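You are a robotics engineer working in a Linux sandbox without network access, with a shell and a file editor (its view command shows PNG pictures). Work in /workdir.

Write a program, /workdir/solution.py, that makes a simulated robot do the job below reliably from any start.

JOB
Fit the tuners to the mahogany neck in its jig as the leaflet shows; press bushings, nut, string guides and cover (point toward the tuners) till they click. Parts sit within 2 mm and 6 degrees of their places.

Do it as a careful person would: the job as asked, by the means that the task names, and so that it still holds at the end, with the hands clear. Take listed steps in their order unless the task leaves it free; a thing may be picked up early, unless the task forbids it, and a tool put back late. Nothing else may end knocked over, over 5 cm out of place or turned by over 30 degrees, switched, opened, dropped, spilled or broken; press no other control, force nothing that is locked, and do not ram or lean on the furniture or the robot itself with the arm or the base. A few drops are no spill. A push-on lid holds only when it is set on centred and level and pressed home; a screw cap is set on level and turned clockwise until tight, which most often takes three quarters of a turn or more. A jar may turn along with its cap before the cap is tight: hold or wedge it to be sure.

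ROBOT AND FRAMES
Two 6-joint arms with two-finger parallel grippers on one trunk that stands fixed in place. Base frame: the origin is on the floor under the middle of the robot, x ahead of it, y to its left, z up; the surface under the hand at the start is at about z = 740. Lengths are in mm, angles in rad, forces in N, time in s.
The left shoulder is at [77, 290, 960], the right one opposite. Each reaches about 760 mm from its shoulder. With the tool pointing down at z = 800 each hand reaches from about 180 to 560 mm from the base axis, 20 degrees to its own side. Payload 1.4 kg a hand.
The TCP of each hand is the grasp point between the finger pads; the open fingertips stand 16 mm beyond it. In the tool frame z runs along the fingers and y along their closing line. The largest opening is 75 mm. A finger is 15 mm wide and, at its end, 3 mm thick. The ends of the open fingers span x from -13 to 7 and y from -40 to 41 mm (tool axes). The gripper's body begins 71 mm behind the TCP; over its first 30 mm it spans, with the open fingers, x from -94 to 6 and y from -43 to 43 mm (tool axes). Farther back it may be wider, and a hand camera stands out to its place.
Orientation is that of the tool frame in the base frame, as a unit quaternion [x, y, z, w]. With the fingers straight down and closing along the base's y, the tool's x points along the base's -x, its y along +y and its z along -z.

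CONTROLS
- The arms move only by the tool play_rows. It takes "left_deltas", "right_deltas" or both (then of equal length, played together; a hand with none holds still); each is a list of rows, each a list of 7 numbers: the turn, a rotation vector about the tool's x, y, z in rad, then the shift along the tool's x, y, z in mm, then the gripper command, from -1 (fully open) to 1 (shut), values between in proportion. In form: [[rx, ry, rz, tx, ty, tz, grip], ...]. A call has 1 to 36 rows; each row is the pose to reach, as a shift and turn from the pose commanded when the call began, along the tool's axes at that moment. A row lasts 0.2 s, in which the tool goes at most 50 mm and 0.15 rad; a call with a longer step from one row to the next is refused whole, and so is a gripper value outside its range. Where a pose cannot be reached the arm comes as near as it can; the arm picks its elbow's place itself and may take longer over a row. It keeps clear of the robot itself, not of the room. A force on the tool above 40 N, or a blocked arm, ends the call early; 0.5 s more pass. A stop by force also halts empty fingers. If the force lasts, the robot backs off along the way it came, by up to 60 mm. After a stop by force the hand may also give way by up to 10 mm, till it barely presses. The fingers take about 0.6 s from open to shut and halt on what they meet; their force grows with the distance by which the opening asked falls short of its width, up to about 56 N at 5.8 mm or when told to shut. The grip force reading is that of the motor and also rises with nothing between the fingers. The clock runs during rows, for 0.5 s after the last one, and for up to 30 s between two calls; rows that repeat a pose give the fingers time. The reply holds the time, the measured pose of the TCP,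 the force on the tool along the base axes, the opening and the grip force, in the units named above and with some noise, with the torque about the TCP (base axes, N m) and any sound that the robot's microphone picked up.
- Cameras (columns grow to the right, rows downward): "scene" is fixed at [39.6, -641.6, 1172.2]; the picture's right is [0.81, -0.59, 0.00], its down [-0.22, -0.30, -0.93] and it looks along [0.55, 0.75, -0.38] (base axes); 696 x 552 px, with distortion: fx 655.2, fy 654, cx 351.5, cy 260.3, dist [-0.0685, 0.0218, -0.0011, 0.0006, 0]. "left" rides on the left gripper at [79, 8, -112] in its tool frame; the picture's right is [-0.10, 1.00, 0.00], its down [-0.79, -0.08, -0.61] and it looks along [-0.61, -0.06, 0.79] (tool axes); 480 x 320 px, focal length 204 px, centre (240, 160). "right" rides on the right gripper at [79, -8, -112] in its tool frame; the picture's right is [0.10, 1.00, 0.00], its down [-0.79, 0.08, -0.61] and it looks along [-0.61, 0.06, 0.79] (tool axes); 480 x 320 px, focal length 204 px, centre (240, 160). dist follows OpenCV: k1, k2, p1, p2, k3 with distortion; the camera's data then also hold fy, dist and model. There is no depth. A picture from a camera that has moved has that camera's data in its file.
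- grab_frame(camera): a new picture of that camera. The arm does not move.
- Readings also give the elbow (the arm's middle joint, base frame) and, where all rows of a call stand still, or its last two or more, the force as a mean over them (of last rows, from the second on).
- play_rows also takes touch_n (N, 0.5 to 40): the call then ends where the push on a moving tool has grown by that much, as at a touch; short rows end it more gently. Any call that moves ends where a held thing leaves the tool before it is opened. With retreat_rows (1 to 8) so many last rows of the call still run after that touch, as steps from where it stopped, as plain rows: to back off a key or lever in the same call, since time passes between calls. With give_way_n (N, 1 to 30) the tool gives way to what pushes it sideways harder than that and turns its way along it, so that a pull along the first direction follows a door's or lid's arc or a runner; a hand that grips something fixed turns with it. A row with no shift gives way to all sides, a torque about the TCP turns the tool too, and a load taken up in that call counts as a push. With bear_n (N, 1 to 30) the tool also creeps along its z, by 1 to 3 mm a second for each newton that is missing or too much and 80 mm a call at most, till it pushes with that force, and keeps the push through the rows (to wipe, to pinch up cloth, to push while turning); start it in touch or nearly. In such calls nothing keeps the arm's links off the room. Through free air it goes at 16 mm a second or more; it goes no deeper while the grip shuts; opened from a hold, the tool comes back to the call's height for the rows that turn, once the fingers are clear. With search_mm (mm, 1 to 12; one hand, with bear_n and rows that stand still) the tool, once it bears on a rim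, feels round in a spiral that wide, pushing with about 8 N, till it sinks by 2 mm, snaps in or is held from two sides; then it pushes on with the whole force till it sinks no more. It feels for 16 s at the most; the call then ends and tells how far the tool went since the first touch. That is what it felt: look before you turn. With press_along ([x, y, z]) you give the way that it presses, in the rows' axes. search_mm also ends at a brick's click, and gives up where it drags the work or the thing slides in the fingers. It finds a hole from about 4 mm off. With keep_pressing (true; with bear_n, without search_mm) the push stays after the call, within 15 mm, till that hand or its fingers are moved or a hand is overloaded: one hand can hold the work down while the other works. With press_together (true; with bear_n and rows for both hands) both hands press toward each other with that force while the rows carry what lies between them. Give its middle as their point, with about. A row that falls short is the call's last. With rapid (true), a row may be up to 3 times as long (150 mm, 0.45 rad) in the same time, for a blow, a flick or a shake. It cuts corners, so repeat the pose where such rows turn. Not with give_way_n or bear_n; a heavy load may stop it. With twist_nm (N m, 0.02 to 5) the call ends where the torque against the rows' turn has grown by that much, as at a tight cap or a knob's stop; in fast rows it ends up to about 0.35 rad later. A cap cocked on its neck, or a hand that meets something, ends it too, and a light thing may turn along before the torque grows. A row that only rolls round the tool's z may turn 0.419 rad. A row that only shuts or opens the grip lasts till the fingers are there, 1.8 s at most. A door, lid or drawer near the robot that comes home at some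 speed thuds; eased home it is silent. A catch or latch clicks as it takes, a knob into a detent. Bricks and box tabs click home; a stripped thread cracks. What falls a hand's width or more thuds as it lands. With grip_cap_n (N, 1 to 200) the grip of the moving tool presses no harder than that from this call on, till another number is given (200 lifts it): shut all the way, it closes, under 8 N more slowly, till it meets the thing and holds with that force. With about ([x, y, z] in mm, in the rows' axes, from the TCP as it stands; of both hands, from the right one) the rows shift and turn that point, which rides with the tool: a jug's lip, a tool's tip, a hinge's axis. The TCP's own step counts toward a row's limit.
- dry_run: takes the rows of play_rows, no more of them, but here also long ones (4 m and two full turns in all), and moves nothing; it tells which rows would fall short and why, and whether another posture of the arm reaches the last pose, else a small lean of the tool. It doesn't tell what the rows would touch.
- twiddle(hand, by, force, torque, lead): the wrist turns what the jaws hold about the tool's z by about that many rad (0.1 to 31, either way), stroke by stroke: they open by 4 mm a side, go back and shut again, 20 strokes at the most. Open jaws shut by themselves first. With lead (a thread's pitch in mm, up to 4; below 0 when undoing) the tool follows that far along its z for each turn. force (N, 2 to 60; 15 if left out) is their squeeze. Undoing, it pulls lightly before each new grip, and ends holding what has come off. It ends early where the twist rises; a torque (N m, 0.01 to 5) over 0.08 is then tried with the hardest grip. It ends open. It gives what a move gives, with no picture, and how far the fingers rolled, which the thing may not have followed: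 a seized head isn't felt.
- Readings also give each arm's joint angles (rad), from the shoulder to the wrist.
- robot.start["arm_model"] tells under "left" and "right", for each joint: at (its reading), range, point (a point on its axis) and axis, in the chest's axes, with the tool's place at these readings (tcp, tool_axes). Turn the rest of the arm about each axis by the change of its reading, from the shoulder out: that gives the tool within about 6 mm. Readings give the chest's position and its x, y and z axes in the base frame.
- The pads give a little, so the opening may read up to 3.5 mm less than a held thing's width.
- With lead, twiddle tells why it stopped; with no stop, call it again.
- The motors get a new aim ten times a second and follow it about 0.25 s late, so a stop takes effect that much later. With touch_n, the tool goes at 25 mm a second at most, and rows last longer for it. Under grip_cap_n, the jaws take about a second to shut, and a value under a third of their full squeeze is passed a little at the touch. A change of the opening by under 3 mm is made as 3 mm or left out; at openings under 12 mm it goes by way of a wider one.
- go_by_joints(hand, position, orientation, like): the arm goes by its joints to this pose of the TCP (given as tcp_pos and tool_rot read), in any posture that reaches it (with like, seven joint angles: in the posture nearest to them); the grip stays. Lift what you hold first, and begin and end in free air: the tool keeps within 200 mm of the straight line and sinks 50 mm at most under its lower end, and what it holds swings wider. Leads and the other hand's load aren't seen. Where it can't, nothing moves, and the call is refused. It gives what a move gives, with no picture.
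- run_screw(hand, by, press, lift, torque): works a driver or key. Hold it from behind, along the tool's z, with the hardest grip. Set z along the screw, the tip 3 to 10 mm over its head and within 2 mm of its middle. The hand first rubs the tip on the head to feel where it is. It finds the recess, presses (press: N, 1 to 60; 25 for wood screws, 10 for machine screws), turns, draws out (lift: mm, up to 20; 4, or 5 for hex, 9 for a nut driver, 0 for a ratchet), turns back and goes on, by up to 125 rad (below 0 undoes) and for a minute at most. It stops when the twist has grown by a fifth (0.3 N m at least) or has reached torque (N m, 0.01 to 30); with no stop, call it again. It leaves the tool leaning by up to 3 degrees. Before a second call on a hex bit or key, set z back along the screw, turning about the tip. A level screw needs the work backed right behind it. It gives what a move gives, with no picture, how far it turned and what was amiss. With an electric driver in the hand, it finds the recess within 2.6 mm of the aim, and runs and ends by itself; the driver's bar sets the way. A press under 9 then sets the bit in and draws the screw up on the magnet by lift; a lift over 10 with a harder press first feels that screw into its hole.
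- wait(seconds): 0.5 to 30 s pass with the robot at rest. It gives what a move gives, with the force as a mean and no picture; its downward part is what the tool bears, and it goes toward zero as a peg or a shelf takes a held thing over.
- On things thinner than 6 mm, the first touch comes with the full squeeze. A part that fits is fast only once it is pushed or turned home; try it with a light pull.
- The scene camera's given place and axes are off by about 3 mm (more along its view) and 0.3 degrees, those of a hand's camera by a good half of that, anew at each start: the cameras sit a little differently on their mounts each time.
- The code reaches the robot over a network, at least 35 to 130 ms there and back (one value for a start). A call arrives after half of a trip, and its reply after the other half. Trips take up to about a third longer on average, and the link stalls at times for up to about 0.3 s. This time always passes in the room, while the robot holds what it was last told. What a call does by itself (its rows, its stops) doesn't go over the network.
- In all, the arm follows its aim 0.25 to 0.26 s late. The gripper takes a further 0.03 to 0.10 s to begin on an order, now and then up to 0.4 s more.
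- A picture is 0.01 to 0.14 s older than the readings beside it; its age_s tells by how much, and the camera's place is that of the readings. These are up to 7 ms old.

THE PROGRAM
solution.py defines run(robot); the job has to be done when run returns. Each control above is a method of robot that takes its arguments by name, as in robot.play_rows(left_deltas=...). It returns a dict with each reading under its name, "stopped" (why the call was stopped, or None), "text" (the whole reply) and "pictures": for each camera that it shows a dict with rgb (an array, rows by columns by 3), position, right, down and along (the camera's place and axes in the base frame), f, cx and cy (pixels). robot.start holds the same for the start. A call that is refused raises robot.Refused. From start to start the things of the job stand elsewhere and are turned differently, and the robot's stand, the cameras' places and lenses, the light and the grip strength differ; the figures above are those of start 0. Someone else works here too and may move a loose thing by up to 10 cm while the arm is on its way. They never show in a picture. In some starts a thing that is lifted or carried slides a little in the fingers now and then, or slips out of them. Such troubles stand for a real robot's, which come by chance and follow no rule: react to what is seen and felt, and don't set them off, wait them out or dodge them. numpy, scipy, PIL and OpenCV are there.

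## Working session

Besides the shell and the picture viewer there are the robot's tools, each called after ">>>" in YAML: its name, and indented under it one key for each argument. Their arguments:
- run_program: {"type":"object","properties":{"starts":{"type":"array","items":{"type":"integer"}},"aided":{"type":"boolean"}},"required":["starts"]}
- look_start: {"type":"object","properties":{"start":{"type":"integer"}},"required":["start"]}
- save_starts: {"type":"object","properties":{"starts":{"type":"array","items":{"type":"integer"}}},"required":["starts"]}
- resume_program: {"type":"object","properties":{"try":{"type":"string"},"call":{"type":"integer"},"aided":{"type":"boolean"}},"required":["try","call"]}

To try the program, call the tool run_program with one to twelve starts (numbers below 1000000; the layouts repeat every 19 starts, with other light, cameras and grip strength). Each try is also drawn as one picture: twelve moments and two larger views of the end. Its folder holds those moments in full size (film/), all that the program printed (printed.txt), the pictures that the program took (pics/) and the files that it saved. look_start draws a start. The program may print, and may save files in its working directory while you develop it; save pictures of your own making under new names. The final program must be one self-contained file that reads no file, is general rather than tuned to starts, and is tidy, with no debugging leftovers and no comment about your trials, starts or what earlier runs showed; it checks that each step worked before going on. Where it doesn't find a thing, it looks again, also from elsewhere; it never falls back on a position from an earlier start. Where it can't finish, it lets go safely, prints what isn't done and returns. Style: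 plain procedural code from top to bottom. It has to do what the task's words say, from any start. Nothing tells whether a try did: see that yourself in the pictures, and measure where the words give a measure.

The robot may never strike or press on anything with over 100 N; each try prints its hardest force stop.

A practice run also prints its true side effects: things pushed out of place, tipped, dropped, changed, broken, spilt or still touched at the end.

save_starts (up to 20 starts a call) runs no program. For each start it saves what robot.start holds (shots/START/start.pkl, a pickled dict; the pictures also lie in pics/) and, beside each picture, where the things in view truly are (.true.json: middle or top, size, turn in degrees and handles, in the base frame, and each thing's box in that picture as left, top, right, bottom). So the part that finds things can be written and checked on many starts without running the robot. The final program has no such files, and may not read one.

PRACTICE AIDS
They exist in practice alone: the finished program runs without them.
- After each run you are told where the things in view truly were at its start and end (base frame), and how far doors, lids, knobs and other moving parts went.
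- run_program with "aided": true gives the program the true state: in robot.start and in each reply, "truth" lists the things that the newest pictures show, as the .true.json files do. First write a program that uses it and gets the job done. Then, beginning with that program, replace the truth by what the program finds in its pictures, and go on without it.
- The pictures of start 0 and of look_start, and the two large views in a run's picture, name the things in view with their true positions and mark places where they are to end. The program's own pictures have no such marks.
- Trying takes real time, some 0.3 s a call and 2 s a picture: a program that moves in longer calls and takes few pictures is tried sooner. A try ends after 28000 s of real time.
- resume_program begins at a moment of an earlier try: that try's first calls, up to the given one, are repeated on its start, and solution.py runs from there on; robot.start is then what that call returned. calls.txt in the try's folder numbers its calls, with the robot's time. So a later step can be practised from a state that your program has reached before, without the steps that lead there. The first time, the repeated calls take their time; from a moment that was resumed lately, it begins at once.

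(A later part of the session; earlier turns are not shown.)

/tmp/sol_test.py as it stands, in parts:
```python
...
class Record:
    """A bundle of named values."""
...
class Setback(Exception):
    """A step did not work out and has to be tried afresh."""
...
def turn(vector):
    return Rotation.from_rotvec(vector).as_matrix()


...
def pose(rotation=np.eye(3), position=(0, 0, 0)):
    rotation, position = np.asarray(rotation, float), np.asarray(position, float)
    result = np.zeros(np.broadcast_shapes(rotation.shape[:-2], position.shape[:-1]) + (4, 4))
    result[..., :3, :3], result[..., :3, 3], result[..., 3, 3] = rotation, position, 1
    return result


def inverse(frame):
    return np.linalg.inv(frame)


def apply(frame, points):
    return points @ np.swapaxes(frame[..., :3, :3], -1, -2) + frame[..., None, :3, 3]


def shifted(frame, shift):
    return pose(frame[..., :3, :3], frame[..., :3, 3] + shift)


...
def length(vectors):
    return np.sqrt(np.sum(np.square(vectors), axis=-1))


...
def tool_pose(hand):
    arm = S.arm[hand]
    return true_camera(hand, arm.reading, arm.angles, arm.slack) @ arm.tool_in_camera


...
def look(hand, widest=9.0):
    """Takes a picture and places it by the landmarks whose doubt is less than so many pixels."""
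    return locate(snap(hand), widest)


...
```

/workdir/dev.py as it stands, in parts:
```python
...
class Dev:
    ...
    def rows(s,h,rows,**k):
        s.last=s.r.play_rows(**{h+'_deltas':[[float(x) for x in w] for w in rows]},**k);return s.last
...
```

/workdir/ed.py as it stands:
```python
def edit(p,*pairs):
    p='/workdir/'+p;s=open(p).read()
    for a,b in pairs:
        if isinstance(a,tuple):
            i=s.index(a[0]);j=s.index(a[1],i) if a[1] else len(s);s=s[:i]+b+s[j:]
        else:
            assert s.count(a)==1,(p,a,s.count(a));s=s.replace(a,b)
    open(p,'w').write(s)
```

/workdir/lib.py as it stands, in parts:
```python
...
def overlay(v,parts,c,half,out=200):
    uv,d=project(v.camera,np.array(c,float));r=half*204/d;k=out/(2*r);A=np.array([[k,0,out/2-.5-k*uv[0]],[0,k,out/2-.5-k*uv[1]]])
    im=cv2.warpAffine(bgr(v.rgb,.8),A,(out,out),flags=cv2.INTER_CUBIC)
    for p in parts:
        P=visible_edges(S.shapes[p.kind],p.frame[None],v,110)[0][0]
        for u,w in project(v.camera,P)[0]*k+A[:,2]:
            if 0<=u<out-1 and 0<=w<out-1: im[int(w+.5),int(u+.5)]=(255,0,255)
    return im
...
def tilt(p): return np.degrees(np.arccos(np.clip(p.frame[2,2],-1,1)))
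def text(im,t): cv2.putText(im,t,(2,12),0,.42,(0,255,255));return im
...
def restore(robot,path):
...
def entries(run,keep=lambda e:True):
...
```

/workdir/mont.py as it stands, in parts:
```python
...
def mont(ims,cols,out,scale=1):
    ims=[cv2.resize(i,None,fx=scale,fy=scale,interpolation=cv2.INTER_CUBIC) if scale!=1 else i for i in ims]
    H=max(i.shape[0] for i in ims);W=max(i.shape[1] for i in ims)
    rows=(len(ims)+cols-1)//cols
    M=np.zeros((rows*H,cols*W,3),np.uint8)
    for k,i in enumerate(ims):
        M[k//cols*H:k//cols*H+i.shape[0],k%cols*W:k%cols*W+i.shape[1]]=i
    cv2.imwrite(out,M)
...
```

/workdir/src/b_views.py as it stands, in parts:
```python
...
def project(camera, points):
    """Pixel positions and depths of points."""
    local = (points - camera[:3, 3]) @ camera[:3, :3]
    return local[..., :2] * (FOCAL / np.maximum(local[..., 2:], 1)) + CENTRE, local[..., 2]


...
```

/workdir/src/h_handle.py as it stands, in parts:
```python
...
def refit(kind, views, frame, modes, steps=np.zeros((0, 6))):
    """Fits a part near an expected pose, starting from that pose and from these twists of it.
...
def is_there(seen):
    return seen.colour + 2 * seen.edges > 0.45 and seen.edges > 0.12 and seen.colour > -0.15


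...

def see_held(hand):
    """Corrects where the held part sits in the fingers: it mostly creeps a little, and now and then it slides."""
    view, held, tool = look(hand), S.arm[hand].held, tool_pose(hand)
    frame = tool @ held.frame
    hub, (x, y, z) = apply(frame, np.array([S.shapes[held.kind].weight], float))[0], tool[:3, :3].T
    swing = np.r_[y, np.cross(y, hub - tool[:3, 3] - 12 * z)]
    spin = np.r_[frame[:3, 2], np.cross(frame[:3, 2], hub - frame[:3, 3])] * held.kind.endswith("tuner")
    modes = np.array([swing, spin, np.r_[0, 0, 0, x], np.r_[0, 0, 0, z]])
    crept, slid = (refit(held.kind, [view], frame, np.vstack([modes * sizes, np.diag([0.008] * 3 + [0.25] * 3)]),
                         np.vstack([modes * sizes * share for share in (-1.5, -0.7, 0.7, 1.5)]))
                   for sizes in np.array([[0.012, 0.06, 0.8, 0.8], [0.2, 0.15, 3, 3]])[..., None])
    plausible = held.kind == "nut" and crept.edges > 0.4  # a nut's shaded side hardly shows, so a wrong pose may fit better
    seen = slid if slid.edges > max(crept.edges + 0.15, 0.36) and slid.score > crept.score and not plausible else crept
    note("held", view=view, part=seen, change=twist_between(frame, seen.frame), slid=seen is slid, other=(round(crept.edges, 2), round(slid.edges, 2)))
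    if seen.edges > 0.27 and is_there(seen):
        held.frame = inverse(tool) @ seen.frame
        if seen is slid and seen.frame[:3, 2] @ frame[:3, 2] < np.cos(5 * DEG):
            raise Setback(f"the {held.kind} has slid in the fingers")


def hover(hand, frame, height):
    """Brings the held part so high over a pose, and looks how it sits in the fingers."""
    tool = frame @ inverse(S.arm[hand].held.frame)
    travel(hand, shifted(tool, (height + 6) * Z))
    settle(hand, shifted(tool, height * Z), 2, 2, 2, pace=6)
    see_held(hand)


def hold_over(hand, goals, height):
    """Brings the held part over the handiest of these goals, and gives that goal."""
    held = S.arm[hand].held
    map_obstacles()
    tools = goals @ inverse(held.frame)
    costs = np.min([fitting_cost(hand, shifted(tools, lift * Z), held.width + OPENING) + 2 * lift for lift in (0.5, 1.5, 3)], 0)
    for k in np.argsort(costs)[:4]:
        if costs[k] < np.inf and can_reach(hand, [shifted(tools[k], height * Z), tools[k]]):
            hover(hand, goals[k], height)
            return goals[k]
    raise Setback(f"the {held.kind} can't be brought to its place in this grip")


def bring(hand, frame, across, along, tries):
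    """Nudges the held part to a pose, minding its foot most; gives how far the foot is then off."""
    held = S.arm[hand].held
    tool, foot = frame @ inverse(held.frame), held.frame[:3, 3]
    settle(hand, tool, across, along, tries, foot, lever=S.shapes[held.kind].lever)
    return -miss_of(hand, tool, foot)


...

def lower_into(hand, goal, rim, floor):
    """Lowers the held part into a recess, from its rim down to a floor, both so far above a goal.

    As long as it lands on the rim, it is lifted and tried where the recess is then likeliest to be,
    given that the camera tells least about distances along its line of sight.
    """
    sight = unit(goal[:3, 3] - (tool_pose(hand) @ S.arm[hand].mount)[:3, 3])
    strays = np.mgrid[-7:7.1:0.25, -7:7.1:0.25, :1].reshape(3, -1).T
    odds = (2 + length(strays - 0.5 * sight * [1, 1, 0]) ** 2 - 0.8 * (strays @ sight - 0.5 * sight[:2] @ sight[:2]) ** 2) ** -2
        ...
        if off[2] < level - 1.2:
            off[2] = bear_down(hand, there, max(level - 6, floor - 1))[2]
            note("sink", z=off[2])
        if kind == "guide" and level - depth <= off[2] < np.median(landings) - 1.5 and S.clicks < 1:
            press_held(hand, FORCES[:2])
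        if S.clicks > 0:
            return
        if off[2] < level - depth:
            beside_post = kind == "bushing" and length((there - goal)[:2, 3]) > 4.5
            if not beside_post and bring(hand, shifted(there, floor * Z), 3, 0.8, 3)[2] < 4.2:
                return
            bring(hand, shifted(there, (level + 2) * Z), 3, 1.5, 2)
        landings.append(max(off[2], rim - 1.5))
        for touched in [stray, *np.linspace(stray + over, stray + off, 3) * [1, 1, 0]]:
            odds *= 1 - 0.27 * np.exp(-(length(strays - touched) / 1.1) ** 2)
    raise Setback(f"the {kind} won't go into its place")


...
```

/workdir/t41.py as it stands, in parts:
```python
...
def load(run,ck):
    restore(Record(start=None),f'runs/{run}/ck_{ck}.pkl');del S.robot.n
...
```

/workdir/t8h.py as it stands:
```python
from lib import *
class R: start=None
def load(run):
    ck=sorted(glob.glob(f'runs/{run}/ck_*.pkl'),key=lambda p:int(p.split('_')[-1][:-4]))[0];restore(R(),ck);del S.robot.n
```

View /workdir/v/a.png

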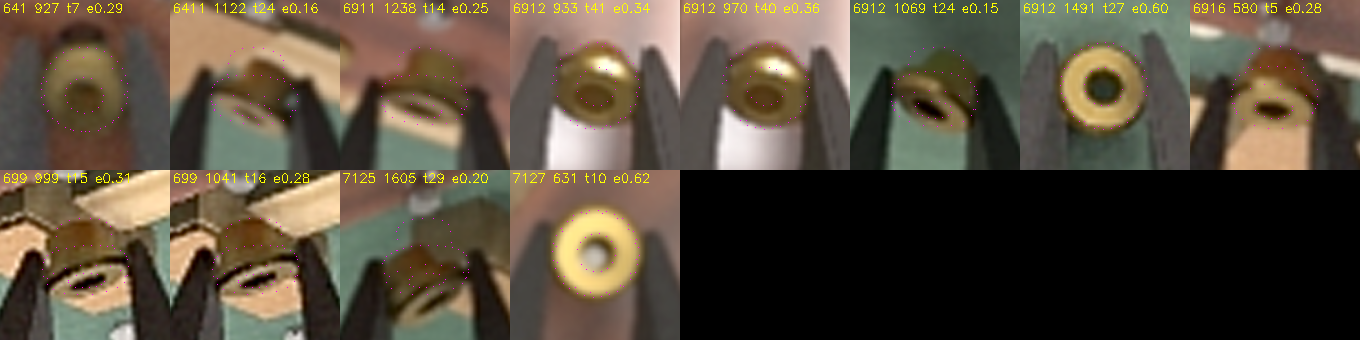

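```bash
cd /workdir && python - <<'E'
from ed import edit
edit('src/h_handle.py',
('''def see_held(hand):
    """Corrects where the held part sits in the fingers: it mostly creeps a little, and now and then it slides."""
    view, held, tool = look(hand), S.arm[hand].held, tool_pose(hand)
    frame = tool @ held.frame
    hub, (x, y, z) = apply(frame, np.array([S.shapes[held.kind].weight], float))[0], tool[:3, :3].T
    swing = np.r_[y, np.cross(y, hub - tool[:3, 3] - 12 * z)]
    spin = np.r_[frame[:3, 2], np.cross(frame[:3, 2], hub - frame[:3, 3])] * held.kind.endswith("tuner")
    modes = np.array([swing, spin, np.r_[0, 0, 0, x], np.r_[0, 0, 0, z]])
    crept, slid = (refit(held.kind, [view], frame, np.vstack([modes * sizes, np.diag([0.008] * 3 + [0.25] * 3)]),
                         np.vstack([modes * sizes * share for share in (-1.5, -0.7, 0.7, 1.5)]))
                   for sizes in np.array([[0.012, 0.06, 0.8, 0.8], [0.2, 0.15, 3, 3]])[..., None])
''','''def held_poses(kind, view, tool, frame):
    """The best fits of a part between the pads: if it has crept a little from this pose, and if it has slid."""
    hub, (x, y, z) = apply(frame, np.array([S.shapes[kind].weight], float))[0], tool[:3, :3].T
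    swing, cock = (np.r_[axis, np.cross(axis, hub - tool[:3, 3] - 12 * z)] for axis in (y, np.cross(y, frame[:3, 2])))
    spin = np.r_[frame[:3, 2], np.cross(frame[:3, 2], hub - frame[:3, 3])] * kind.endswith("tuner")
    modes = np.array([swing, spin if S.shapes[kind].spins else cock, np.r_[0, 0, 0, x], np.r_[0, 0, 0, z]])
    crept = [0.012, 0.06 if S.shapes[kind].spins else 0.008, 0.8, 0.8]
    return [refit(kind, [view], frame, np.vstack([modes * sizes, np.diag([0.008] * 3 + [0.25] * 3)]),
                  np.vstack([modes * sizes * share for share in (-2.5, -1.5, -0.7, 0.7, 1.5, 2.5)]))
            for sizes in np.array([crept, [0.2, 0.15, 3, 3]])[..., None]]


def see_held(hand):
    """Corrects where the held part sits in the fingers: it mostly creeps a little, and now and then it slides."""
    view, held, tool = look(hand), S.arm[hand].held, tool_pose(hand)
    frame = tool @ held.frame
    crept, slid = held_poses(held.kind, view, tool, frame)
'''))
E
cat > t64.py <<'E'
import sys;from t8h import *
kind=sys.argv[1];rows=[];ims=[]
for d in sorted(sum([glob.glob(f'runs/{r}*') for r in sys.argv[2:]],[])):
    run=d.split('/')[1]
    try: load(run)
    except Exception as x: continue
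    org=S.origin
    for e in entries(run,lambda e:e['what']=='held' and kind in e['part'].kind):
        p=e['part'];m=mid(p)+org
        c=[t for t in e['truth'] or [] if kind in t['name']]
        if not c: continue
        t=min(c,key=lambda t:length(np.array(t['centre'])-m))
        if length(np.array(t['centre'])-m)>25: continue
        v=fat(e['view']);S.body=e['body'];tool=v.camera@S.arm[v.hand].tool_in_camera
        ch=e['change'];frame=pose(turn(ch[:3]).T@p.frame[:3,:3],p.frame[:3,3]-ch[3:])
        t0=tilt(Record(frame=frame))
        if t0>20: continue
        a,b=held_poses(p.kind,v,tool,frame)
        s=b if b.edges>max(a.edges+.15,.36) and b.score>a.score else a
        tt=t.get('tilt') or 0
        rows.append((run,e['call'],round(t0),tt,'crept',round(tilt(a)),round(a.edges,2),round(a.colour,2),'slid',round(tilt(b)),round(b.edges,2),round(b.colour,2),s is b))
        if abs(tt-t0)>6 or s is b or s.edges<.33: print(*rows[-1])
print(len(rows))
E
python t64.py bushing 064 069 071 2>&1 | tail -n 50
```

```text
064_start1 927 0 7 crept 0 0.29 0.93 slid 7 0.4 0.94 False
064_start11 1122 0 24 crept 0 0.2 0.3 slid 25 0.27 0.49 False
069_start11 1238 0 14 crept 1 0.25 0.47 slid 12 0.47 0.62 True
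069_start11 1324 0 5 crept 0 0.32 0.63 slid 5 0.45 0.59 False
069_start12 933 0 41 crept 0 0.33 0.61 slid 21 0.44 0.69 False
069_start12 970 0 40 crept 0 0.36 0.6 slid 19 0.45 0.68 False
069_start12 1069 5 24 crept 5 0.15 0.59 slid 14 0.26 0.75 False
069_start12 1484 1 14 crept 1 0.13 0.1 slid 13 0.6 0.56 True
069_start12 1491 5 27 crept 5 0.6 0.81 slid 5 0.63 0.83 False
069_start16 580 1 5 crept 1 0.29 -0.26 slid 7 0.33 -0.24 False
069_start18 1036 0 9 crept 0 0.44 0.9 slid 5 0.55 0.92 False
069_start9 999 0 15 crept 0 0.31 -0.14 slid 24 0.53 -0.18 True
069_start9 1041 0 16 crept 0 0.28 -0.06 slid 13 0.49 -0.04 True
071_start25 1206 0 7 crept 0 0.66 0.14 slid 8 0.72 0.12 False
071_start25 1466 6 12 crept 6 0.69 0.63 slid 3 0.7 0.62 False
071_start25 1605 0 29 crept 0 0.21 -0.45 slid 3 0.21 -0.3 False
071_start25 1907 0 8 crept 0 0.36 -0.1 slid 13 0.47 -0.12 False
071_start27 631 0 10 crept 0 0.62 0.56 slid 9 0.65 0.54 False
071_start27 676 1 9 crept 1 0.65 0.5 slid 3 0.66 0.5 False
071_start27 713 0 9 crept 0 0.65 0.61 slid 3 0.65 0.61 False
071_start32 926 5 11 crept 5 0.39 0.75 slid 10 0.54 0.77 True
161
```

```bash
cd /workdir && for k in guide cover nut tuner; do echo $k; python t63.py $k 064 069 071 2>&1 | tail -n 6; done; python t63.py guide 064 069 071 >/dev/null
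```

```text
guide
54 31
0 0.2 0 [] 
0.2 0.27 1 [2.] 1.706332477590518
0.27 0.35 3 [1. 2. 5.] 1.7081959171386638
0.35 0.45 13 [ 1.  1.  1.  2.  4.  4.  7. 10.] 1.4741160872756356
0.45 1.1 14 [2. 3. 3. 4. 5. 6. 7. 8.] 2.613439041654174
cover
41 41
0 0.2 4 [1. 3. 6. 8.] 4.352825350045809
0.2 0.27 0 [] 
0.27 0.35 0 [] 
0.35 0.45 4 [0. 0. 1. 2.] 0.6025415841779561
0.45 1.1 33 [3. 3. 4. 4. 6. 6. 7. 8.] 1.0462932353112608
nut
70 57
0 0.2 0 [] 
0.2 0.27 0 [] 
0.27 0.35 2 [0. 1.] 0.6171202929254878
0.35 0.45 9 [0. 0. 0. 0. 1. 1. 1. 3.] 0.49885843064145274
0.45 1.1 46 [ 2.  2.  2.  3.  4.  5.  6. 40.] 0.6549757740083295
tuner
210 210
0 0.2 1 [4.] 3.589830988981218
0.2 0.27 1 [4.] 3.755947995034239
0.27 0.35 6 [0. 1. 1. 2. 4. 8.] 1.4885440226471722
0.35 0.45 41 [ 1.  1.  2.  2.  3.  3.  3. 17.] 0.5688091641555788
0.45 1.1 161 [ 2.  2.  2.  2.  3.  5.  6. 11.] 0.47869658034999474
```

```bash
cd /workdir && python - <<'E'
from ed import edit
edit('src/h_handle.py',
('''    """Corrects where the held part sits in the fingers: it mostly creeps a little, and now and then it slides."""''',
'''    """Corrects where the held part sits in the fingers, and tells whether it was seen there."""'''),
('''slid.edges > max(crept.edges + 0.15, 0.36) and''','''slid.edges > max(crept.edges + (0.15 if S.shapes[held.kind].spins else 0.1), 0.36) and'''),
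('''    if seen.edges > 0.27 and is_there(seen):
        held.frame = inverse(tool) @ seen.frame
        if seen is slid and seen.frame[:3, 2] @ frame[:3, 2] < np.cos(5 * DEG):
            raise Setback(f"the {held.kind} has slid in the fingers")
''','''    if seen.edges < 0.27 or not is_there(seen):
        return False
    held.frame = inverse(tool) @ seen.frame
    if seen is slid and seen.frame[:3, 2] @ frame[:3, 2] < np.cos((9 if held.kind == "bushing" else 5) * DEG):
        raise Setback(f"the {held.kind} has slid in the fingers")
    return True
'''),
('''pace=6)
    see_held(hand)
''','''pace=6)
    return see_held(hand)
'''),
('''            hover(hand, goals[k], height)
            return goals[k]
''','''            if not hover(hand, goals[k], height) and held.kind == "bushing" and S.setbacks < 4:
                raise Setback("the bushing isn't to be seen where it should be in the fingers")
            return goals[k]
'''))
E
awk '$1>=1605 && $1<=1640' runs/071_start25/log.txt | grep -v nudge | cut -c1-120; sed -n 1,140p src/d_parts.py
```

```text
1605 held view=m85/51 part=<bushing [ 20.3  42.6 801.8] t0 c-0.44 e0.20> change=[-0.   0.   0.  -0.3  0.2 -0.6] slid=Fal
1605 settle miss=[ 1.9 -1.4 -4.3] across=0.70 q3=1.47 swing=0.33
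1606 settle miss=[ 0.1 -0.  -1. ] across=0.70 q3=1.48 swing=0.22
1606 settle miss=[ 0.1 -0.  -1. ] across=0.70 q3=1.48 swing=0.22
1606 settle miss=[ 0.1 -0.  -7.8] across=0 q3=1.48 swing=0.22
1607 settle miss=[-0.2  0.2 -2.7] across=0 q3=1.48 swing=0.14
1607 tap aim=[ 0.2 -0.2  0. ] over=[-0.1  0.  21. ] off=[ 0.2 -0.2 15.9]
1607 settle miss=[ 0.   0.  -3.7] across=0 q3=1.48 swing=0.14
1608 settle miss=[-0.2 -0.  -3.5] across=0 q3=1.48 swing=0.14
1608 sink z=15.71
1608 settle miss=[ 0.6 -0.4  4.3] across=0.70 q3=1.48 swing=0.63
1609 settle miss=[ 1.1 -0.8  4. ] across=0.70 q3=1.46 swing=0.07
1610 settle miss=[-0.3  0.1  0.5] across=0.70 q3=1.45 swing=-0.04
1610 settle miss=[-0.3  0.1  0.5] across=0.70 q3=1.45 swing=-0.04
1610 settle miss=[-0.3  0.1 -6.3] across=0 q3=1.45 swing=-0.04
1611 settle miss=[-0.4 -0.2 -2.3] across=0 q3=1.44 swing=-0.09
1611 tap aim=[ 1.2 -0.8  0. ] over=[ 0.3 -0.1 19.5] off=[ 0.4  0.2 15.5]
1611 settle miss=[ 0.   0.  -3.3] across=0 q3=1.44 swing=-0.09
1612 settle miss=[-1.7  0.2 -3.4] across=0 q3=1.44 swing=0.02
1612 sink z=15.64
1612 settle miss=[-3.9  1.3  4.4] across=0.70 q3=1.44 swing=-0.66
1613 settle miss=[-1.6  0.5  3.7] across=0.70 q3=1.45 swing=-0.49
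1614 settle miss=[ 2.7 -1.7  2. ] across=0.70 q3=1.48 swing=0.42
1615 settle miss=[ 0.9  0.5 -0.1] across=0.70 q3=1.48 swing=0.35
1616 settle miss=[-0.1 -0.5 -0.4] across=0.70 q3=1.48 swing=0.10
1616 settle miss=[-0.1 -0.5 -7.2] across=0 q3=1.48 swing=0.10
1617 settle miss=[ 0.1 -0.8 -3.9] across=0 q3=1.52 swing=0.03
1617 tap aim=[-0.5  0.5  0. ] over=[ 0.1  0.5 20.4] off=[-0.1  0.8 17.1]
1617 settle miss=[-0.2 -1.8  2.9] across=0.70 q3=1.52 swing=-0.59
1618 settle miss=[-0.5 -0.9  0.2] across=0.70 q3=1.50 swing=-0.50
1619 settle miss=[-1.1 -1.2 -1.1] across=0.70 q3=1.50 swing=-0.34
1620 settle miss=[-0.6 -0.8 -1.2] across=0.70 q3=1.50 swing=-0.24
1621 settle miss=[-0.3 -0.3 -1.3] across=0.70 q3=1.50 swing=-0.10
1621 settle miss=[-0.3 -0.3 -8.1] across=0 q3=1.50 swing=-0.10
1622 settle miss=[ 0.7  0.2 -2.8] across=0 q3=1.49 swing=0.19
1622 tap aim=[-0.8 -0.5  0. ] over=[ 0.3  0.3 21.3] off=[-0.7 -0.2 16. ]
1622 settle miss=[ 0.   0.  -3.8] across=0 q3=1.49 swing=0.19
1623 settle miss=[ 0.1  0.2 -3.6] across=0 q3=1.49 swing=0.11
1623 sink z=15.80
1623 settle miss=[2.5 1.4 4.2] across=0.70 q3=1.49 swing=1.40
1624 settle miss=[ 3.4 -0.4  4.1] across=0.70 q3=1.48 swing=0.69
1625 settle miss=[ 1.   0.9 -0.8] across=0.70 q3=1.46 swing=0.15
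1626 settle miss=[ 0.4  2.  -2. ] across=0.70 q3=1.46 swing=-0.14
1627 settle miss=[-1.   1.3 -2.1] across=0.70 q3=1.45 swing=-0.24
1627 settle miss=[-1.   1.3 -8.9] across=0 q3=1.45 swing=-0.24
1628 settle miss=[-2.8  0.1 -3.5] across=0 q3=1.45 swing=-0.23
1628 tap aim=[1.  0.5 0. ] over=[ 1.  -1.3 22.1] off=[ 2.8 -0.1 16.7]
1628 settle miss=[ 0.  -0.  -4.5] across=0 q3=1.45 swing=-0.23
1629 settle miss=[ 0.4  0.1 -2.7] across=0 q3=1.45 swing=0.13
1629 sink z=14.94
1629 settle miss=[  0.4   0.1 -10.4] across=3 q3=1.45 swing=0.13
1630 settle miss=[-3.8  1.6 -3.2] across=3 q3=1.45 swing=0.07
1631 settle miss=[-3.5  1.9 -3. ] across=3 q3=1.45 swing=0.18
1632 settle miss=[-4.4  2.7 -2.1] across=3 q3=1.46 swing=0.11


# ---------------------------------------------------------------- the parts' shapes

IVORY, BRASS, DARK, STEEL, MIRROR, SHADED = range(6)
CRADLE = ((0, 230, 15, 302, -16, "jig"), (0, -20, 37, 14, 0, "any"), (0, 517, 37, 14, 0, "any"))
PEGS = [(0, y, 3.0, 753.0) for y in np.linspace(-238, 4, 6)] + [(0, y, 4.5, 756.0) for y in (56, 104)]


def sphere_directions(count):
    height = 1 - (2 * np.arange(count) + 1) / count
    angle = np.arange(count) * np.pi * (3 - 5**0.5)
    return np.c_[np.sqrt(1 - height**2) * np.cos(angle), np.sqrt(1 - height**2) * np.sin(angle), height]


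SIGHTS = sphere_directions(300)


def solid(material, outline, levels, frame=np.eye(4)):
    """A convex solid: the outline, scaled and raised as each (scale, height) of the levels says."""
    rings = np.array([apply(frame, np.c_[np.array(outline) * scale, np.full(len(outline), height)]) for scale, height in levels])
    following = np.roll(rings, -1, 1)
    faces = list(np.stack([rings[:-1], following[:-1], following[1:], rings[1:]], 2).reshape(-1, 4, 3))
    faces += [rings[0, ::-1], rings[-1]]
    normals = np.array([unit(np.cross(face, np.roll(face, -1, 0)).sum(0)) for face in faces])
    offsets = np.array([face[0] @ normal for face, normal in zip(faces, normals)])
    return Record(material=material, faces=faces, normals=normals, offsets=offsets, corners=rings.reshape(-1, 3))


def turned_solid(material, levels, frame=np.eye(4)):
    return solid(material, circle(0, 0, 0.987, 0, 16)[:, :2], levels, frame)


def rounded(wide, long, radius):
    angles = np.repeat(np.arange(4), 3) * 90 * DEG + np.tile([0, 45, 90], 4) * DEG
    signs = np.repeat([[1, 1], [-1, 1], [-1, -1], [1, -1]], 3, 0)
    return signs * [wide - radius, long - radius] + radius * np.c_[np.cos(angles), np.sin(angles)]


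def block(material, x, y, wide, long, bottom, top):
    return solid(material, np.array(rectangle(x, y, wide, long, 0))[:, :2], [(1, bottom), (1, top)])


def hidden(solids, points, sights):
    """For each line of sight and each point, whether one of the solids is in the way."""
    result = np.zeros((len(sights), len(points)), bool)
    for body in solids:
        slope = (sights @ body.normals.T + 1e-7).astype(np.float32)[:, None]
        crossing = (body.offsets - 0.03 - points @ body.normals.T).astype(np.float32) / slope
        result |= np.where(slope < 0, crossing, 0).max(-1) < np.where(slope > 0, crossing, np.inf).min(-1)
    return result


def shape(solids, anchors, spacing, **facts):
    """Samples of a part's surface and edges, and the directions from which each can be seen.

    The anchors tell where in the part each telling material shows most, the clearest first.
    Among the facts, spins counts the turns about z that look alike (0 for a round part), and rests lists
    the attitudes to set it down in: the direction that then points up, and how many degrees it may be off.
    The lever tells how much a turn about z matters when the part is fitted.
    """
    skin, edges = [], []
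    for body in solids:
        triangles = np.array([(face[0], face[k], face[k + 1], normal) for face, normal in zip(body.faces, body.normals)
                              for k in range(1, len(face) - 1)])
        first, second = triangles[:, 1] - triangles[:, 0], triangles[:, 2] - triangles[:, 0]
        areas = np.cumsum(length(np.cross(first, second)) / 2)
        count = np.arange(int(areas[-1] / spacing**2) + 1) + 0.5
        which = np.searchsorted(areas, count * areas[-1] / len(count))
        shares = np.outer(count, [0.7549, 0.5698]) % 1
        shares = np.where(shares.sum(1, keepdims=True) > 1, 1 - shares, shares)
        points = triangles[which, 0] + shares[:, :1] * first[which] + shares[:, 1:] * second[which]
        skin.append(np.c_[points, triangles[which, 3], np.full(len(count), body.material)])
        sides = {}
        for face, normal in zip(body.faces, body.normals):
            for start, end in zip(face, np.roll(face, -1, 0)):
                sides.setdefault(tuple(sorted((tuple(start), tuple(end)))), []).append(normal)
        for (start, end), normals in sides.items():
            step = np.subtract(end, start)
            count = max(round(length(step) / (1.5 * spacing)), 1)
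            if length(step) > 0.3:
                edges += [np.r_[start + step * (k + 0.5) / count, unit(step), normals[0], normals[1], length(step) / count]
                          for k in range(count)]
    skin, edges = np.vstack(skin), np.array(edges)
    skin_seen = ~hidden(solids, skin[:, :3] + 0.05 * skin[:, 3:6], SIGHTS)
    edge_seen = ~hidden(solids, edges[:, :3] + 0.05 * (edges[:, 6:9] + edges[:, 9:12]), SIGHTS)
    outer, outer_edges = skin_seen.any(0), edge_seen.any(0)
    corners = np.vstack([body.corners for body in solids])
    hull = np.vstack([corners[np.unique((corners @ SIGHTS.T).argmax(0))], skin[outer, :3][::outer.sum() // 70 + 1]])
    colour = next(iter(anchors))
    return Record(solids=solids, anchors=anchors, colour=colour, patch=spacing**2, skin=skin[outer], edges=edges[outer_edges],
                  skin_seen=skin_seen[:, outer], edge_seen=edge_seen[:, outer_edges], hull=hull,
                  radius=length(corners - anchors[colour]).max(), **facts)


def with_up(up):
    """The shortest turn that makes this direction of a part point up."""
    axis = np.cross(unit(up), Z)
    return turn((unit(axis) if length(axis) > 1e-6 else X) * np.arccos(np.clip(unit(up)[2], -1, 1)))


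def attitudes(resting, leaning, yaws):
    """Orientations in which a part may lie, and for each whether it would rest so on level ground."""
    ups = np.array([with_up(np.array(up, float)) for up in [*resting, *leaning]])
    spins = turn(np.outer(np.radians(yaws), Z))
    return Record(rotations=(spins[None] @ ups[:, None]).reshape(-1, 3, 3), resting=unit(np.array(resting, float)),
                  level=np.repeat(np.arange(len(ups)) < len(resting), len(spins)))


def tipped(degrees, toward=(0,)):
    return [(np.sin(a) * np.cos(b), np.sin(a) * np.sin(b), np.cos(a)) for a in np.radians(degrees) for b in np.radians(toward)]


def tuner_shape(side):
    """Origin under the post, x toward the button; the shaft and most of the housing lie to this side."""
    offset = 7.6 * side
    solids = [solid(STEEL, rounded(9.85, 11.7, 3.7), [(1, 0), (1, 10.15)], pose(position=1.8 * side * Y)),
              turned_solid(STEEL, [(4.0, 10.15), (4.0, 15)]), turned_solid(STEEL, [(2.85, 15), (2.85, 36.9)]),
              turned_solid(STEEL, [(1.35, 9.85), (1.35, 26.5)], pose(turn(Y * np.pi / 2), (0, offset, 6.1))),
              solid(IVORY, rounded(6.85, 8.9, 4.7), [(1, 4.45), (1, 7.75)], pose(position=(33.1, offset, 0)))]
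    fallen = [X, Y, -Y, (0.97, 0, -0.25), (0, 0.97, -0.25), (0.05, -0.93, -0.36), (-0.3, 0.9, -0.31), (-0.62, 0, -0.79)]
    leaning = tipped((18, 36), range(0, 360, 45)) + tipped((56, 80, 118), range(0, 360, 60))
    return shape(solids, {IVORY: (33.1, offset, 6), STEEL: (0, 1.8 * side, 8)}, 2.0, weight=(2, 1.5 * side, 8), spins=1, lever=20, needed=3, scatter=6,
                 rests=[(Z, 28), (side * Y, 12)], attitudes=attitudes([Z, *np.multiply(fallen, [1, side, 1])], leaning, range(0, 360, 8)))


def part_shapes():
    bushing = [turned_solid(BRASS, [(4.55, 0), (4.55, 5.9)]), turned_solid(BRASS, [(7.04, 5.9), (7.04, 7.8), (6.5, 9)]),
               turned_solid(DARK, [(3.1, -0.08), (3.1, 9.08)])]
    guide = [turned_solid(STEEL, [(1.2, 0), (1.8, 0.8), (1.8, 6.3)]), turned_solid(STEEL, [(3.45, 6.3), (3.45, 12.6)]),
             turned_solid(STEEL, [(5.4, 12.6), (5.4, 15.7)])]
    nut = [block(IVORY, 0, 0, 21.5, 2.25, 0, 9.5)]
    cover = [block(DARK, 0, 0, 3.5, 10.7, 0, 6.15),
             solid(IVORY, [(0, -19.1), (7, -11.7), (10.5, 17.15), (-10.5, 17.15), (-7, -11.7)], [(1, 6.15), (1, 8.9)])]
    rolled_nut = [(x, *np.array(up)[[0, 2]]) for x in (-0.25, 0, 0.25) for up in tipped(range(-60, 91, 30))]
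    return {
        "far tuner": tuner_shape(-1), "near tuner": tuner_shape(1),
        "bushing": shape(bushing, {BRASS: (0, 0, 6)}, 1.2, weight=(0, 0, 6), spins=0, lever=0, needed=6, scatter=4,
                         rests=[(Z, 20), (*tipped((63,)), 36), (-Z, 20)],
                         attitudes=attitudes(tipped((0, 63, 180)), tipped((15, 30, 45, 80, 95, 115, 135, 158)), range(0, 360, 15))),
```

```bash
cd /workdir && python - <<'E'
from ed import edit
edit('src/h_handle.py',
('''            beside_post = kind == "bushing" and length((there - goal)[:2, 3]) > 4.5
            if not beside_post and bring(hand, shifted(there, floor * Z), 3, 0.8, 3)[2] < 4.2:
                return
''','''            if not beside_post(hand, goal) and bring(hand, shifted(there, floor * Z), 3, 0.8, 3)[2] < 4.2 and not beside_post(hand, goal):
                return
'''),
('''def lower_into(hand''','''def beside_post(hand, goal):
    """Whether the hand holds a bushing that is too far from its goal to be on the post."""
    held = S.arm[hand].held
    return held.kind == "bushing" and length((tool_pose(hand) @ held.frame - goal)[:2, 3]) > 4.8


def lower_into(hand'''))
E
sed -n 140,478p src/d_parts.py
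```

```text
                         attitudes=attitudes(tipped((0, 63, 180)), tipped((15, 30, 45, 80, 95, 115, 135, 158)), range(0, 360, 15))),
        "guide": shape(guide, {STEEL: (0, 0, 10)}, 1.1, weight=(0, 0, 11.5), spins=0, lever=0, needed=2, scatter=6,
                       rests=[(*tipped((73,)), 40), (-Z, 15)],
                       attitudes=attitudes(tipped((73, 180)), tipped((0, 20, 40, 57, 90, 108, 128, 155)), range(0, 360, 12))),
        "nut": shape(nut, {IVORY: (0, 0, 5)}, 1.8, weight=(0, 0, 5), spins=2, lever=90, needed=1, scatter=10,
                     rests=[(Z, 16), (Y, 36), (-Y, 36), (-Z, 16)],
                     attitudes=attitudes([Y, Z], rolled_nut, range(0, 180, 5))),
        "cover": shape(cover, {IVORY: (0, 0, 7.5)}, 1.7, weight=(0, 0, 6), spins=1, lever=25, needed=1, scatter=6,
                       rests=[(Z, 14), *((up, 60) for up in tipped((38, -38))), (-Z, 30)],
                       attitudes=attitudes([Z, -Z], tipped((14, 28, 42, 60), range(0, 360, 45)), range(0, 360, 10))),
    }


# ---------------------------------------------------------------- finding parts in pictures

MAP_CORNER, MAP_SIZE = np.array([-330, -450]), (660, 1130)
# Tones of the surfaces behind the parts, and how far they vary.
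BACKDROP = {"mat": (0, 0, 0, 0.035, 0.035, 0.14), "wood": (0.53, -0.08, -0.2, 0.05, 0.06, 0.16),
            "jig": (0.43, -0.18, 0.45, 0.04, 0.07, 0.16), "nest": (-0.2, 0.62, -0.1, 0.1, 0.1, 0.2),
            "mahogany": (0.7, -0.06, -0.2, 0.08, 0.07, 0.2), "dim": (0.55, -0.15, -0.7, 0.16, 0.2, 0.4),
            "any": (0.3, 0, 0, 2, 2, 2)}


def ground_blocks():
    """What parts may rest on, as (outline of the top, backdrop of top and sides), from low to high."""
    blocks = [(np.array(rectangle(x, 100, 250, 900, TABLE)), TABLE, "any", "any") for x in (TABLE_FRONT - 248, 465)]
    for name, top, side in (("strip", "wood", "dim"), ("board", "wood", "dim"), ("jig", "jig", "dim"),
                            ("nest", "nest", "nest"), ("cork", "dim", "dim")):
        body, *slab = SLABS[name]
        frame = S.body[body]
        blocks.append((apply(frame, np.array(rectangle(*slab))), 754 if slab[-1] > 754 else TABLE, top, side))
        if name == "strip":
            blocks += [(apply(frame, circle(*peg, 8)), 749, "jig", "dim") for peg in PEGS]
    head = [(k * x, y, HEAD_TOP) for k in (1, -1) for x, y in HEAD_SIDE] + [(k * 22, NUT_EDGE, HEAD_TOP) for k in (1, -1)]
    shank = [(k * neck_half_width(y), y, FINGERBOARD_TOP) for k in (1, -1) for y in (NUT_EDGE, NECK_END)]
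    if S.cradle is not None:
        blocks += [(apply(S.cradle, np.array(rectangle(*slab))), TABLE, top, "dim") for *slab, top in CRADLE]
    if S.neck_known:
        neck = S.body["neck"]
        tops = ((head, "mahogany"), (rectangle(0, 103.5, 21.5, 2.6, 20.5), "dim"), (rectangle(0, 98.7, 21.5, 2.2, 23.2), "dim"),
                (shank, "any"), (rectangle(0, 121, 21.5, 15, FINGERBOARD_TOP), "dim"))
        blocks += [(apply(neck, np.array(outline)), neck[2, 3] + 13 * (name == "dim"), name, "dim" if name == "dim" else "any") for outline, name in tops]
    return blocks


def map_ground():
    S.ground = np.full(MAP_SIZE, TABLE, np.float32)
    for outline, _, _, _ in ground_blocks():
        fill(S.ground, (outline[:, :2] - MAP_CORNER)[:, ::-1], float(outline[:, 2].mean()))
    S.footing = cv2.erode(S.ground, np.ones((3, 3)))


def ground_at(points, ground=None):
    cells = np.clip((points[..., :2] - MAP_CORNER + 0.5).astype(int), 0, np.subtract(MAP_SIZE, 1))
    return (S.ground if ground is None else ground)[cells[..., 0], cells[..., 1]]


def evidence(view):
    """For each material, a map of how well each pixel speaks for it rather than for the bare bench."""
    if getattr(view, "maps", None) is not None:
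        return view.maps
    labels = np.zeros(PICTURE, np.uint8)
    for outline, foot, top, side in ground_blocks():
        for points, name in ((np.vstack([outline, outline * [1, 1, 0] + foot * Z]), side), (outline, top)):
            fill(labels, silhouette(view.camera, points), list(BACKDROP).index(name))
    table = np.array(list(BACKDROP.values()), np.float32)[labels]
    mean = cv2.GaussianBlur(table[..., :3], (0, 0), 1.1)
    variance = cv2.GaussianBlur(table[..., :3] ** 2 + table[..., 3:] ** 2, (0, 0), 1.1) - mean**2
    tone, rgb = cv2.GaussianBlur(view.tone, (0, 0), 0.6), cv2.GaussianBlur(view.rgb, (0, 0), 0.6)
    grain = (2.2 / (rgb[..., [0, 2, 1]] + 2)) ** 2
    away = tone - mean
    away[..., 2] = np.where(away[..., 2] < 0, away[..., 2] / 4, away[..., 2])
    strange = np.clip((np.sqrt(np.sum(away**2 / (variance + grain), -1)) - 1.8) / 1.8, 0, 1)
    red, blue, light = np.moveaxis(tone, -1, 0)

    def within(value, low, high, margin):
        return np.clip(np.minimum(value - low, high - value) / margin + 1, 0, 1)

    glare = within(rgb[..., 1], 238, 999, 20)
    ivory = within(red, 0.24, 0.35, 0.08) * within(blue, -0.06, 0.13, 0.07) * (0.6 + 0.4 * within(light, 0.2, 9, 0.5))
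    brass = within(blue, -9, -0.3, 0.17) * within(red, 0.1, 0.8, 0.2)
    steel = within(red, 0.17, 0.33, 0.1) * within(blue, 0.11, 0.3, 0.1)
    ivory, brass, steel = np.maximum(ivory, glare * (blue > -0.05)), np.maximum(brass, glare * 0.8), np.maximum(steel, glare * (blue > 0.05))
    dark = within(light, -9, -0.9, 0.6)
    view.maps = np.array([strange * (1.7 * ivory + 0.3) - 1, strange * (1.7 * brass + 0.3) - 1, 1.2 * dark - 0.4,
                          strange * (0.8 * steel + 0.8) - 0.6, strange * (0.6 - 0.4 * ivory * (light > 0.2)) - 0.12,
                          strange * (0.7 * ivory + 0.6) - 0.3], np.float32)
    view.maps[:, (labels == list(BACKDROP).index("any")) | (view.mask > 0)] = 0
    view.slopes = np.dstack([cv2.Sobel(np.sqrt(view.rgb + 2), cv2.CV_32F, *order, scale=1 / 8) for order in ((1, 0), (0, 1))])
    return view.maps


def choose(weights, count):
    """For each row, so many columns drawn evenly by weight, and the weight that each then stands for."""
    total = weights.sum(1) + 1e-9
    running = np.cumsum(weights, 1) / total[:, None] + np.arange(len(weights))[:, None]
    wanted = (np.arange(count) + 0.5) / count + np.arange(len(weights))[:, None]
    index = np.searchsorted(running.ravel(), wanted) - weights.shape[1] * np.arange(len(weights))[:, None]
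    return np.clip(index, 0, weights.shape[1] - 1), total / count


def sights_of(model, frames, view):
    """The direction to the camera in each part frame, and the nearest tabulated direction."""
    sight = unit(apply(inverse(frames), view.camera[None, :3, 3])[:, 0] - model.weight)
    return sight, (sight @ SIGHTS.T).argmax(1)


def visible_skin(model, frames, view, count):
    """Points spread evenly over what shows of the part, their materials, and the area of each."""
    sight, nearest = sights_of(model, frames, view)
    facing = sight @ model.skin[:, 3:6].T
    index, area = choose(np.maximum(facing, 0) * model.skin_seen[nearest] * model.patch, count)
    skin = model.skin[index]
    mirrored = 2 * np.take_along_axis(facing, index, 1)[..., None] * skin[..., 3:6] - sight[:, None]
    low = (skin[..., 6] == STEEL) & (np.sum(mirrored * frames[:, None, 2, :3], -1) < 0.05)
    steep = (skin[..., 6] == IVORY) & (np.sum(skin[..., 3:6] * frames[:, None, 2, :3], -1) < 0.45)
    return apply(frames, skin[..., :3]), np.select([low, steep], [MIRROR, SHADED], skin[..., 6]).astype(int), area


def visible_edges(model, frames, view, count):
    """Points spread along the part's outline and creases, their directions, and the length of each."""
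    sight, nearest = sights_of(model, frames, view)
    edges = model.edges
    first, second = sight @ edges[:, 6:9].T > 0, sight @ edges[:, 9:12].T > 0
    crease = np.sum(edges[:, 6:9] * edges[:, 9:12], 1) < 0.5
    shown = ((first != second) + 0.5 * (first & second & crease)) * model.edge_seen[nearest]
    index, step = choose(shown * edges[:, 12] * np.sqrt(np.maximum(1 - (sight @ edges[:, 3:6].T) ** 2, 0)), count)
    return apply(frames, edges[index, :3]), edges[index, 3:6] @ np.swapaxes(frames[:, :3, :3], 1, 2), step


def unhidden(view, points, pixels):
    """Which points are behind neither the gripper nor the bench."""
    line = points + np.multiply.outer([1.5, 5, 10, 18], unit(view.camera[:3, 3] - points))
    return (sample(view.mask, pixels, cv2.INTER_NEAREST) == 0) & np.all(ground_at(line, S.footing) < line[..., 2] + 0.5, 0)


def resting_lift(model, frames):
    """How far each pose has to be raised to just touch the ground."""
    points = apply(frames, model.hull)
    return (ground_at(points, S.footing) - points[..., 2]).max(-1)


def resolution(view, point):
    return FOCAL / max(project(view.camera, point)[1], 1)


def in_sight(view, point, margin=0.0):
    pixel, depth = project(view.camera, np.asarray(point, float))
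    border = 3 + margin * FOCAL / max(depth, 1)
    return (depth > 30 and np.all(pixel > border) and np.all(pixel < np.array(PICTURE[::-1]) - border)
            and not view.mask[int(pixel[1]), int(pixel[0])])


def rough_poses(model, views, spot, anchor, count):
    """The poses with a point of the part near a spot that best fit the colours in the views, trying all attitudes."""
    rotations, level = model.attitudes.rotations, model.attitudes.level
    near = ground_at(spot + np.vstack([circle(0, 0, share * (model.radius + 4), 0, 24) for share in (0.3, 0.6, 1)]))
    if np.ptp(near) < 1:
        keep = level | (np.arange(len(level)) % 3 == 0)
        rotations, level = rotations[keep], level[keep]
    steps = np.linspace(-model.scatter, model.scatter, 7)
    shifts = np.array([(x, y, 0) for x in steps for y in steps if np.hypot(x, y) < 1.1 * model.scatter])
    frames = pose(rotations, spot - rotations @ np.array(anchor, float))
    hull = apply(frames, model.hull).astype(np.float32)
    lifts = np.stack([(ground_at(hull + shift, S.footing) - hull[..., 2]).max(1) for shift in shifts.astype(np.float32)], 1)
    middle = np.median(lifts, 1, keepdims=True)
    frames, score = shifted(frames, middle * Z), 0
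    for view in views:
        points, material, area = visible_skin(model, frames, view, 48)
        centres = spot + shifts + lifts[..., None] * Z
        moves = project(view.camera, centres)[0] - project(view.camera, spot + middle[..., None] * Z)[0]
        pixels = project(view.camera, points)[0][:, None].astype(np.float32) + moves[:, :, None].astype(np.float32)
        pixels[..., 1] = np.clip(pixels[..., 1], 0, PICTURE[0] - 1) + (PICTURE[0] * material[:, None]).astype(np.float32)
        maps = evidence(view).reshape(-1, PICTURE[1])
        score = score + sample(maps, pixels).sum(-1) * area[:, None] * min(resolution(view, spot), 1.5)
    best = score.argmax(1)
    rows = np.arange(len(best))
    frames, score = shifted(frames, shifts[best] + (lifts[rows, best][:, None] - middle) * Z), score[rows, best]
    chosen = []
    marks = apply(frames, model.hull[::len(model.hull) // 8]) if model.spins else apply(frames, np.outer([0, 12], Z))
    for wanted, quota in ((level, count // 2), (~level, count)):
        left = np.where(wanted, score, -np.inf)
        while len(chosen) < quota and left.max() > -np.inf:
            chosen.append(left.argmax())
            left[length(marks - marks[chosen[-1]]).max(1) < 0.2 * model.radius + 1] = -np.inf
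    return frames[chosen], level[chosen]


def edge_errors(model, frames, view, reach, count=72):
    """Matches the part's edges in a view; gives their points, gains, errors in pixels and merits."""
    points, tangents, step = visible_edges(model, frames, view, count)
    pixels, normals, gain, _ = edge_geometry(view.camera, points, tangents)
    steps = np.arange(-np.ceil(reach) - 1, np.ceil(reach) + 1.1, 1.0 if reach > 2.5 else 0.5)
    slopes = np.dstack([sample(view.slopes[..., k:k + 3].copy(), pixels[:, :, None] + normals[:, :, None] * steps[:, None]).reshape(-1, len(steps), 3)
                        for k in (0, 3)]).reshape(-1, len(steps), 2, 3)
    flat = normals.reshape(-1, 1, 2, 1).astype(np.float32)
    across = length(slopes[:, :, 0] * flat[:, :, 0] + slopes[:, :, 1] * flat[:, :, 1])
    clarity = across**2 / (np.sum(slopes**2, (2, 3)) + 0.02)
    merit = clarity**2 * across / (across + 0.5) * np.exp(-0.5 * (steps / reach) ** 2) * (abs(steps) <= reach)
    error, merit = best_peaks(across, merit, steps)
    free = unhidden(view, points, pixels)
    return points, gain, error.reshape(free.shape), merit.reshape(free.shape) * free, step[:, None] * free


def refine(model, views, frames, prior, twists=0.0, rests=True, reaches=(3.0, 2.2, 1.5, 1.0, 0.8)):
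    """Pulls the poses onto the edges in the views.

    The prior is each pose's information matrix, and the twists tell how far each pose starts from the expected one.
    """
    total = np.zeros((len(frames), 6)) + twists
    for reach in reaches:
        hub = apply(frames, np.array([model.weight], float))
        slopes, errors, weights, scales = [], [], [], []
        for view in views:
            evidence(view)
            size = resolution(view, hub[0, 0])
            points, gain, error, merit, step = edge_errors(model, frames, view, max(reach * size, 1.5))
            slopes.append(np.concatenate([np.cross(points - hub, gain), gain], -1))
            errors.append(error)
            weights.append(merit * step * size / 3)
            scales.append(np.full(error.shape, max(reach * size / 3, 0.45)))
        slopes, errors, weights, scales = (np.concatenate(each, 1) for each in (slopes, errors, weights, scales))
        fixed, pull = prior + np.diag([20, 20, 20, 0.1, 0.1, 0.1]), -np.einsum("hij,hj->hi", np.broadcast_to(prior, (len(frames), 6, 6)), total)
        fixed = np.broadcast_to(fixed, (len(frames), 6, 6)).copy()
        if rests:
            fixed[:, 5, 5] += np.where(prior[..., 0, 0] > 1e3, 30, 1)
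            pull[:, 5] += np.where(prior[..., 0, 0] > 1e3, 30, 1) * np.clip(resting_lift(model, frames), -2, 2)
        move = np.zeros((len(frames), 6))
        for _ in range(3):
            weight = weights / (scales**2 + (errors - np.einsum("hni,hi->hn", slopes, move)) ** 2)
            weighted = np.swapaxes(slopes * weight[..., None], 1, 2)
            move = np.linalg.solve(fixed + weighted @ slopes, pull[..., None] + weighted @ errors[..., None])[..., 0]
        total += move
        spin = turn(move[:, :3])
        frames = pose(spin @ frames[:, :3, :3], np.einsum("hij,hj->hi", spin, frames[:, :3, 3] - hub[:, 0]) + hub[:, 0] + move[:, 3:])
    return frames


def appraise(model, views, frames):
    """For each pose: the evidence for it, and the shares of its colours and of its edges that fit."""
    colour = area_seen = edges = length_seen = 1e-6
    for view in views:
        maps, size = evidence(view), resolution(view, frames[0, :3, 3])
        points, material, area = visible_skin(model, frames, view, 240)
        pixels = project(view.camera, points)[0]
        area = (area * min(size, 1.5))[:, None] * unhidden(view, points, pixels)
        area_seen = area_seen + np.sum(area * np.array([1, 1, 1, 1, 0.3, 0.5])[material], 1)
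        pixels[..., 1] = np.clip(pixels[..., 1], 0, PICTURE[0] - 1) + PICTURE[0] * material
        colour = colour + np.sum(area * sample(maps.reshape(-1, PICTURE[1]), pixels), 1)
        _, _, error, merit, step = edge_errors(model, frames, view, 1.5, 120)
        step = step * min(size, 1.5)
        edges = edges + np.sum(merit * np.exp(-(error / (0.5 + 0.25 * size)) ** 2) * step, 1)
        length_seen = length_seen + step.sum(1)
    return colour + 4 * (edges - 0.15 * length_seen), colour / area_seen, edges / length_seen


def views_on(views, spot, count=3):
    """The few views that show a spot best."""
    showing = [view for view in views if in_sight(view, spot, 6)]
    return sorted(showing, key=lambda view: length(view.camera[:3, 3] - spot) + 60 * (not in_sight(view, spot, 25)))[:count]


def new_part(kind, frame, **facts):
    """A part is fitted once it is in its place, and lodged if it is stuck there askew."""
    return Record(kind=kind, frame=frame, fitted=False, lodged=False, tries=0, failed=[], **facts)


def identify(kinds, views, spot, material):
    """The part of one of these kinds that best explains a material that the views show at a spot."""
    best = None
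    for kind in kinds:
        model = S.shapes[kind]
        frames, level = rough_poses(model, views, spot, model.anchors[material], 16)
        prior = np.where(level[:, None, None], np.diag([3e4, 3e4, 0, 0, 0, 0]), np.diag([8.0, 8, 0, 0, 0, 0]))
        frames = refine(model, views, frames, prior)
        score, colour, edges = appraise(model, views, frames)
        skin = apply(frames, model.skin[:, :3])
        under = np.max([ground_at(skin + step) for step in (X, Y, -X, -Y)], 0)
        propped = np.any((skin[..., 2] < under + 1.5) & (under > under.min(1, keepdims=True) + 1), 1)
        score -= abs(score) * (np.where(level, 0, np.where(propped, 0.03, 0.12)) + 0.05 * np.maximum(abs(resting_lift(model, frames)) - 1, 0))
        k = score.argmax()
        if best is None or score[k] > best.score:
            best = new_part(kind, frames[k], score=score[k], colour=colour[k], edges=edges[k])
    return best


def spots_of(views, material, size, least, area):
    """Places on the bench where a material shows in the views, the clearest first."""
    grid = np.stack(np.meshgrid(np.arange(*area[0], 1.5), np.arange(*area[1], 1.5), indexing="ij"), -1)
    points = np.dstack([grid, ground_at(grid, S.footing) + 6])
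    total, weights = 0, 0.02
    for view in views:
        pixels, depth = project(view.camera, points)
        weight = (depth > 30) * (sample(view.mask, pixels, cv2.INTER_NEAREST) == 0) * (200 / length(points - view.camera[:3, 3])) ** 5
        total, weights = total + weight * np.maximum(sample(evidence(view)[material], pixels), 0), weights + weight
    smooth = cv2.GaussianBlur(total / weights, (0, 0), size / 1.5)
    peaks = (smooth >= cv2.dilate(smooth, np.ones((9, 9)))) & (smooth > least)
    return points[peaks][np.argsort(-smooth[peaks])]


def middle_of(part):
    return apply(part.frame, np.array([S.shapes[part.kind].weight], float))[0]


def distance_to(part, point):
    """How far a point is, seen from above, from what shows of a part."""
    skin = apply(part.frame, S.shapes[part.kind].skin[:, :3])
    return length((skin - point)[skin[:, 2] > ground_at(skin, S.footing) - 2, :2]).min(initial=np.inf)


def overlap(part, another):
    return distance_to(part, middle_of(another)) < 2.5


def lies_within(part, area):
    return all(low < at < high for at, (low, high) in zip(middle_of(part), area))


def is_doubtful(part):
    return part.edges < 0.3 and not (part.fitted or part.lodged)


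def find_parts(views, area, known):
    """The parts that the views show within an area, ((least x, greatest x), (least y, greatest y)), besides those known."""
    found, fitted = [], [part.kind for part in known if part.fitted]
    for material, size, least in ((IVORY, 5, 0.18), (BRASS, 3.5, 0.2), (STEEL, 3, 0.13)):
        wanted = [kind for kind, model in S.shapes.items() if material in model.anchors and fitted.count(kind) < model.needed]
        for spot in spots_of(views, material, size, least, area) if wanted else []:
            showing = views_on(views, spot)
            if not showing or any(distance_to(part, spot) < 3 for part in [*known, *(each for each in found if not is_doubtful(each))]):
                continue
            part = identify(wanted, showing, spot, material)
            if abs(resting_lift(S.shapes[part.kind], part.frame)) < 4 and part.colour > 0.15 and part.edges > 0.12 and part.colour + 3 * part.edges > 0.95:
                found.append(part)
    kept = []
    for part in sorted(found, key=lambda part: -part.score):
        if not any(overlap(better, part) for better in [*kept, *known]):
            kept.append(part)
    return kept
```

```bash
cd /workdir && cat > t65.py <<'E'
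from t8h import *
restore(R(),'runs/071_start25/ck_1948.pkl'); del S.robot.n
spot=np.array([535,33,759.])-S.origin; print(spot)
ims=[]
for e in entries('071_start25',lambda e:e['what']=='recount' and 1800<e['call']<2300):
    for v in e['views']:
        uv,d=project(v.camera,spot)
        if 20<uv[0]<460 and 20<uv[1]<300 and d<330 and not v.mask[int(uv[1]),int(uv[0])]: ims.append(text(overlay(v,[],spot,30,200),'%d d%d'%(e['call'],d)))
mont(ims[:14],7,'v/a.png')
E
python t65.py
```

```text
[ 34.39  51.53 759.  ]
```

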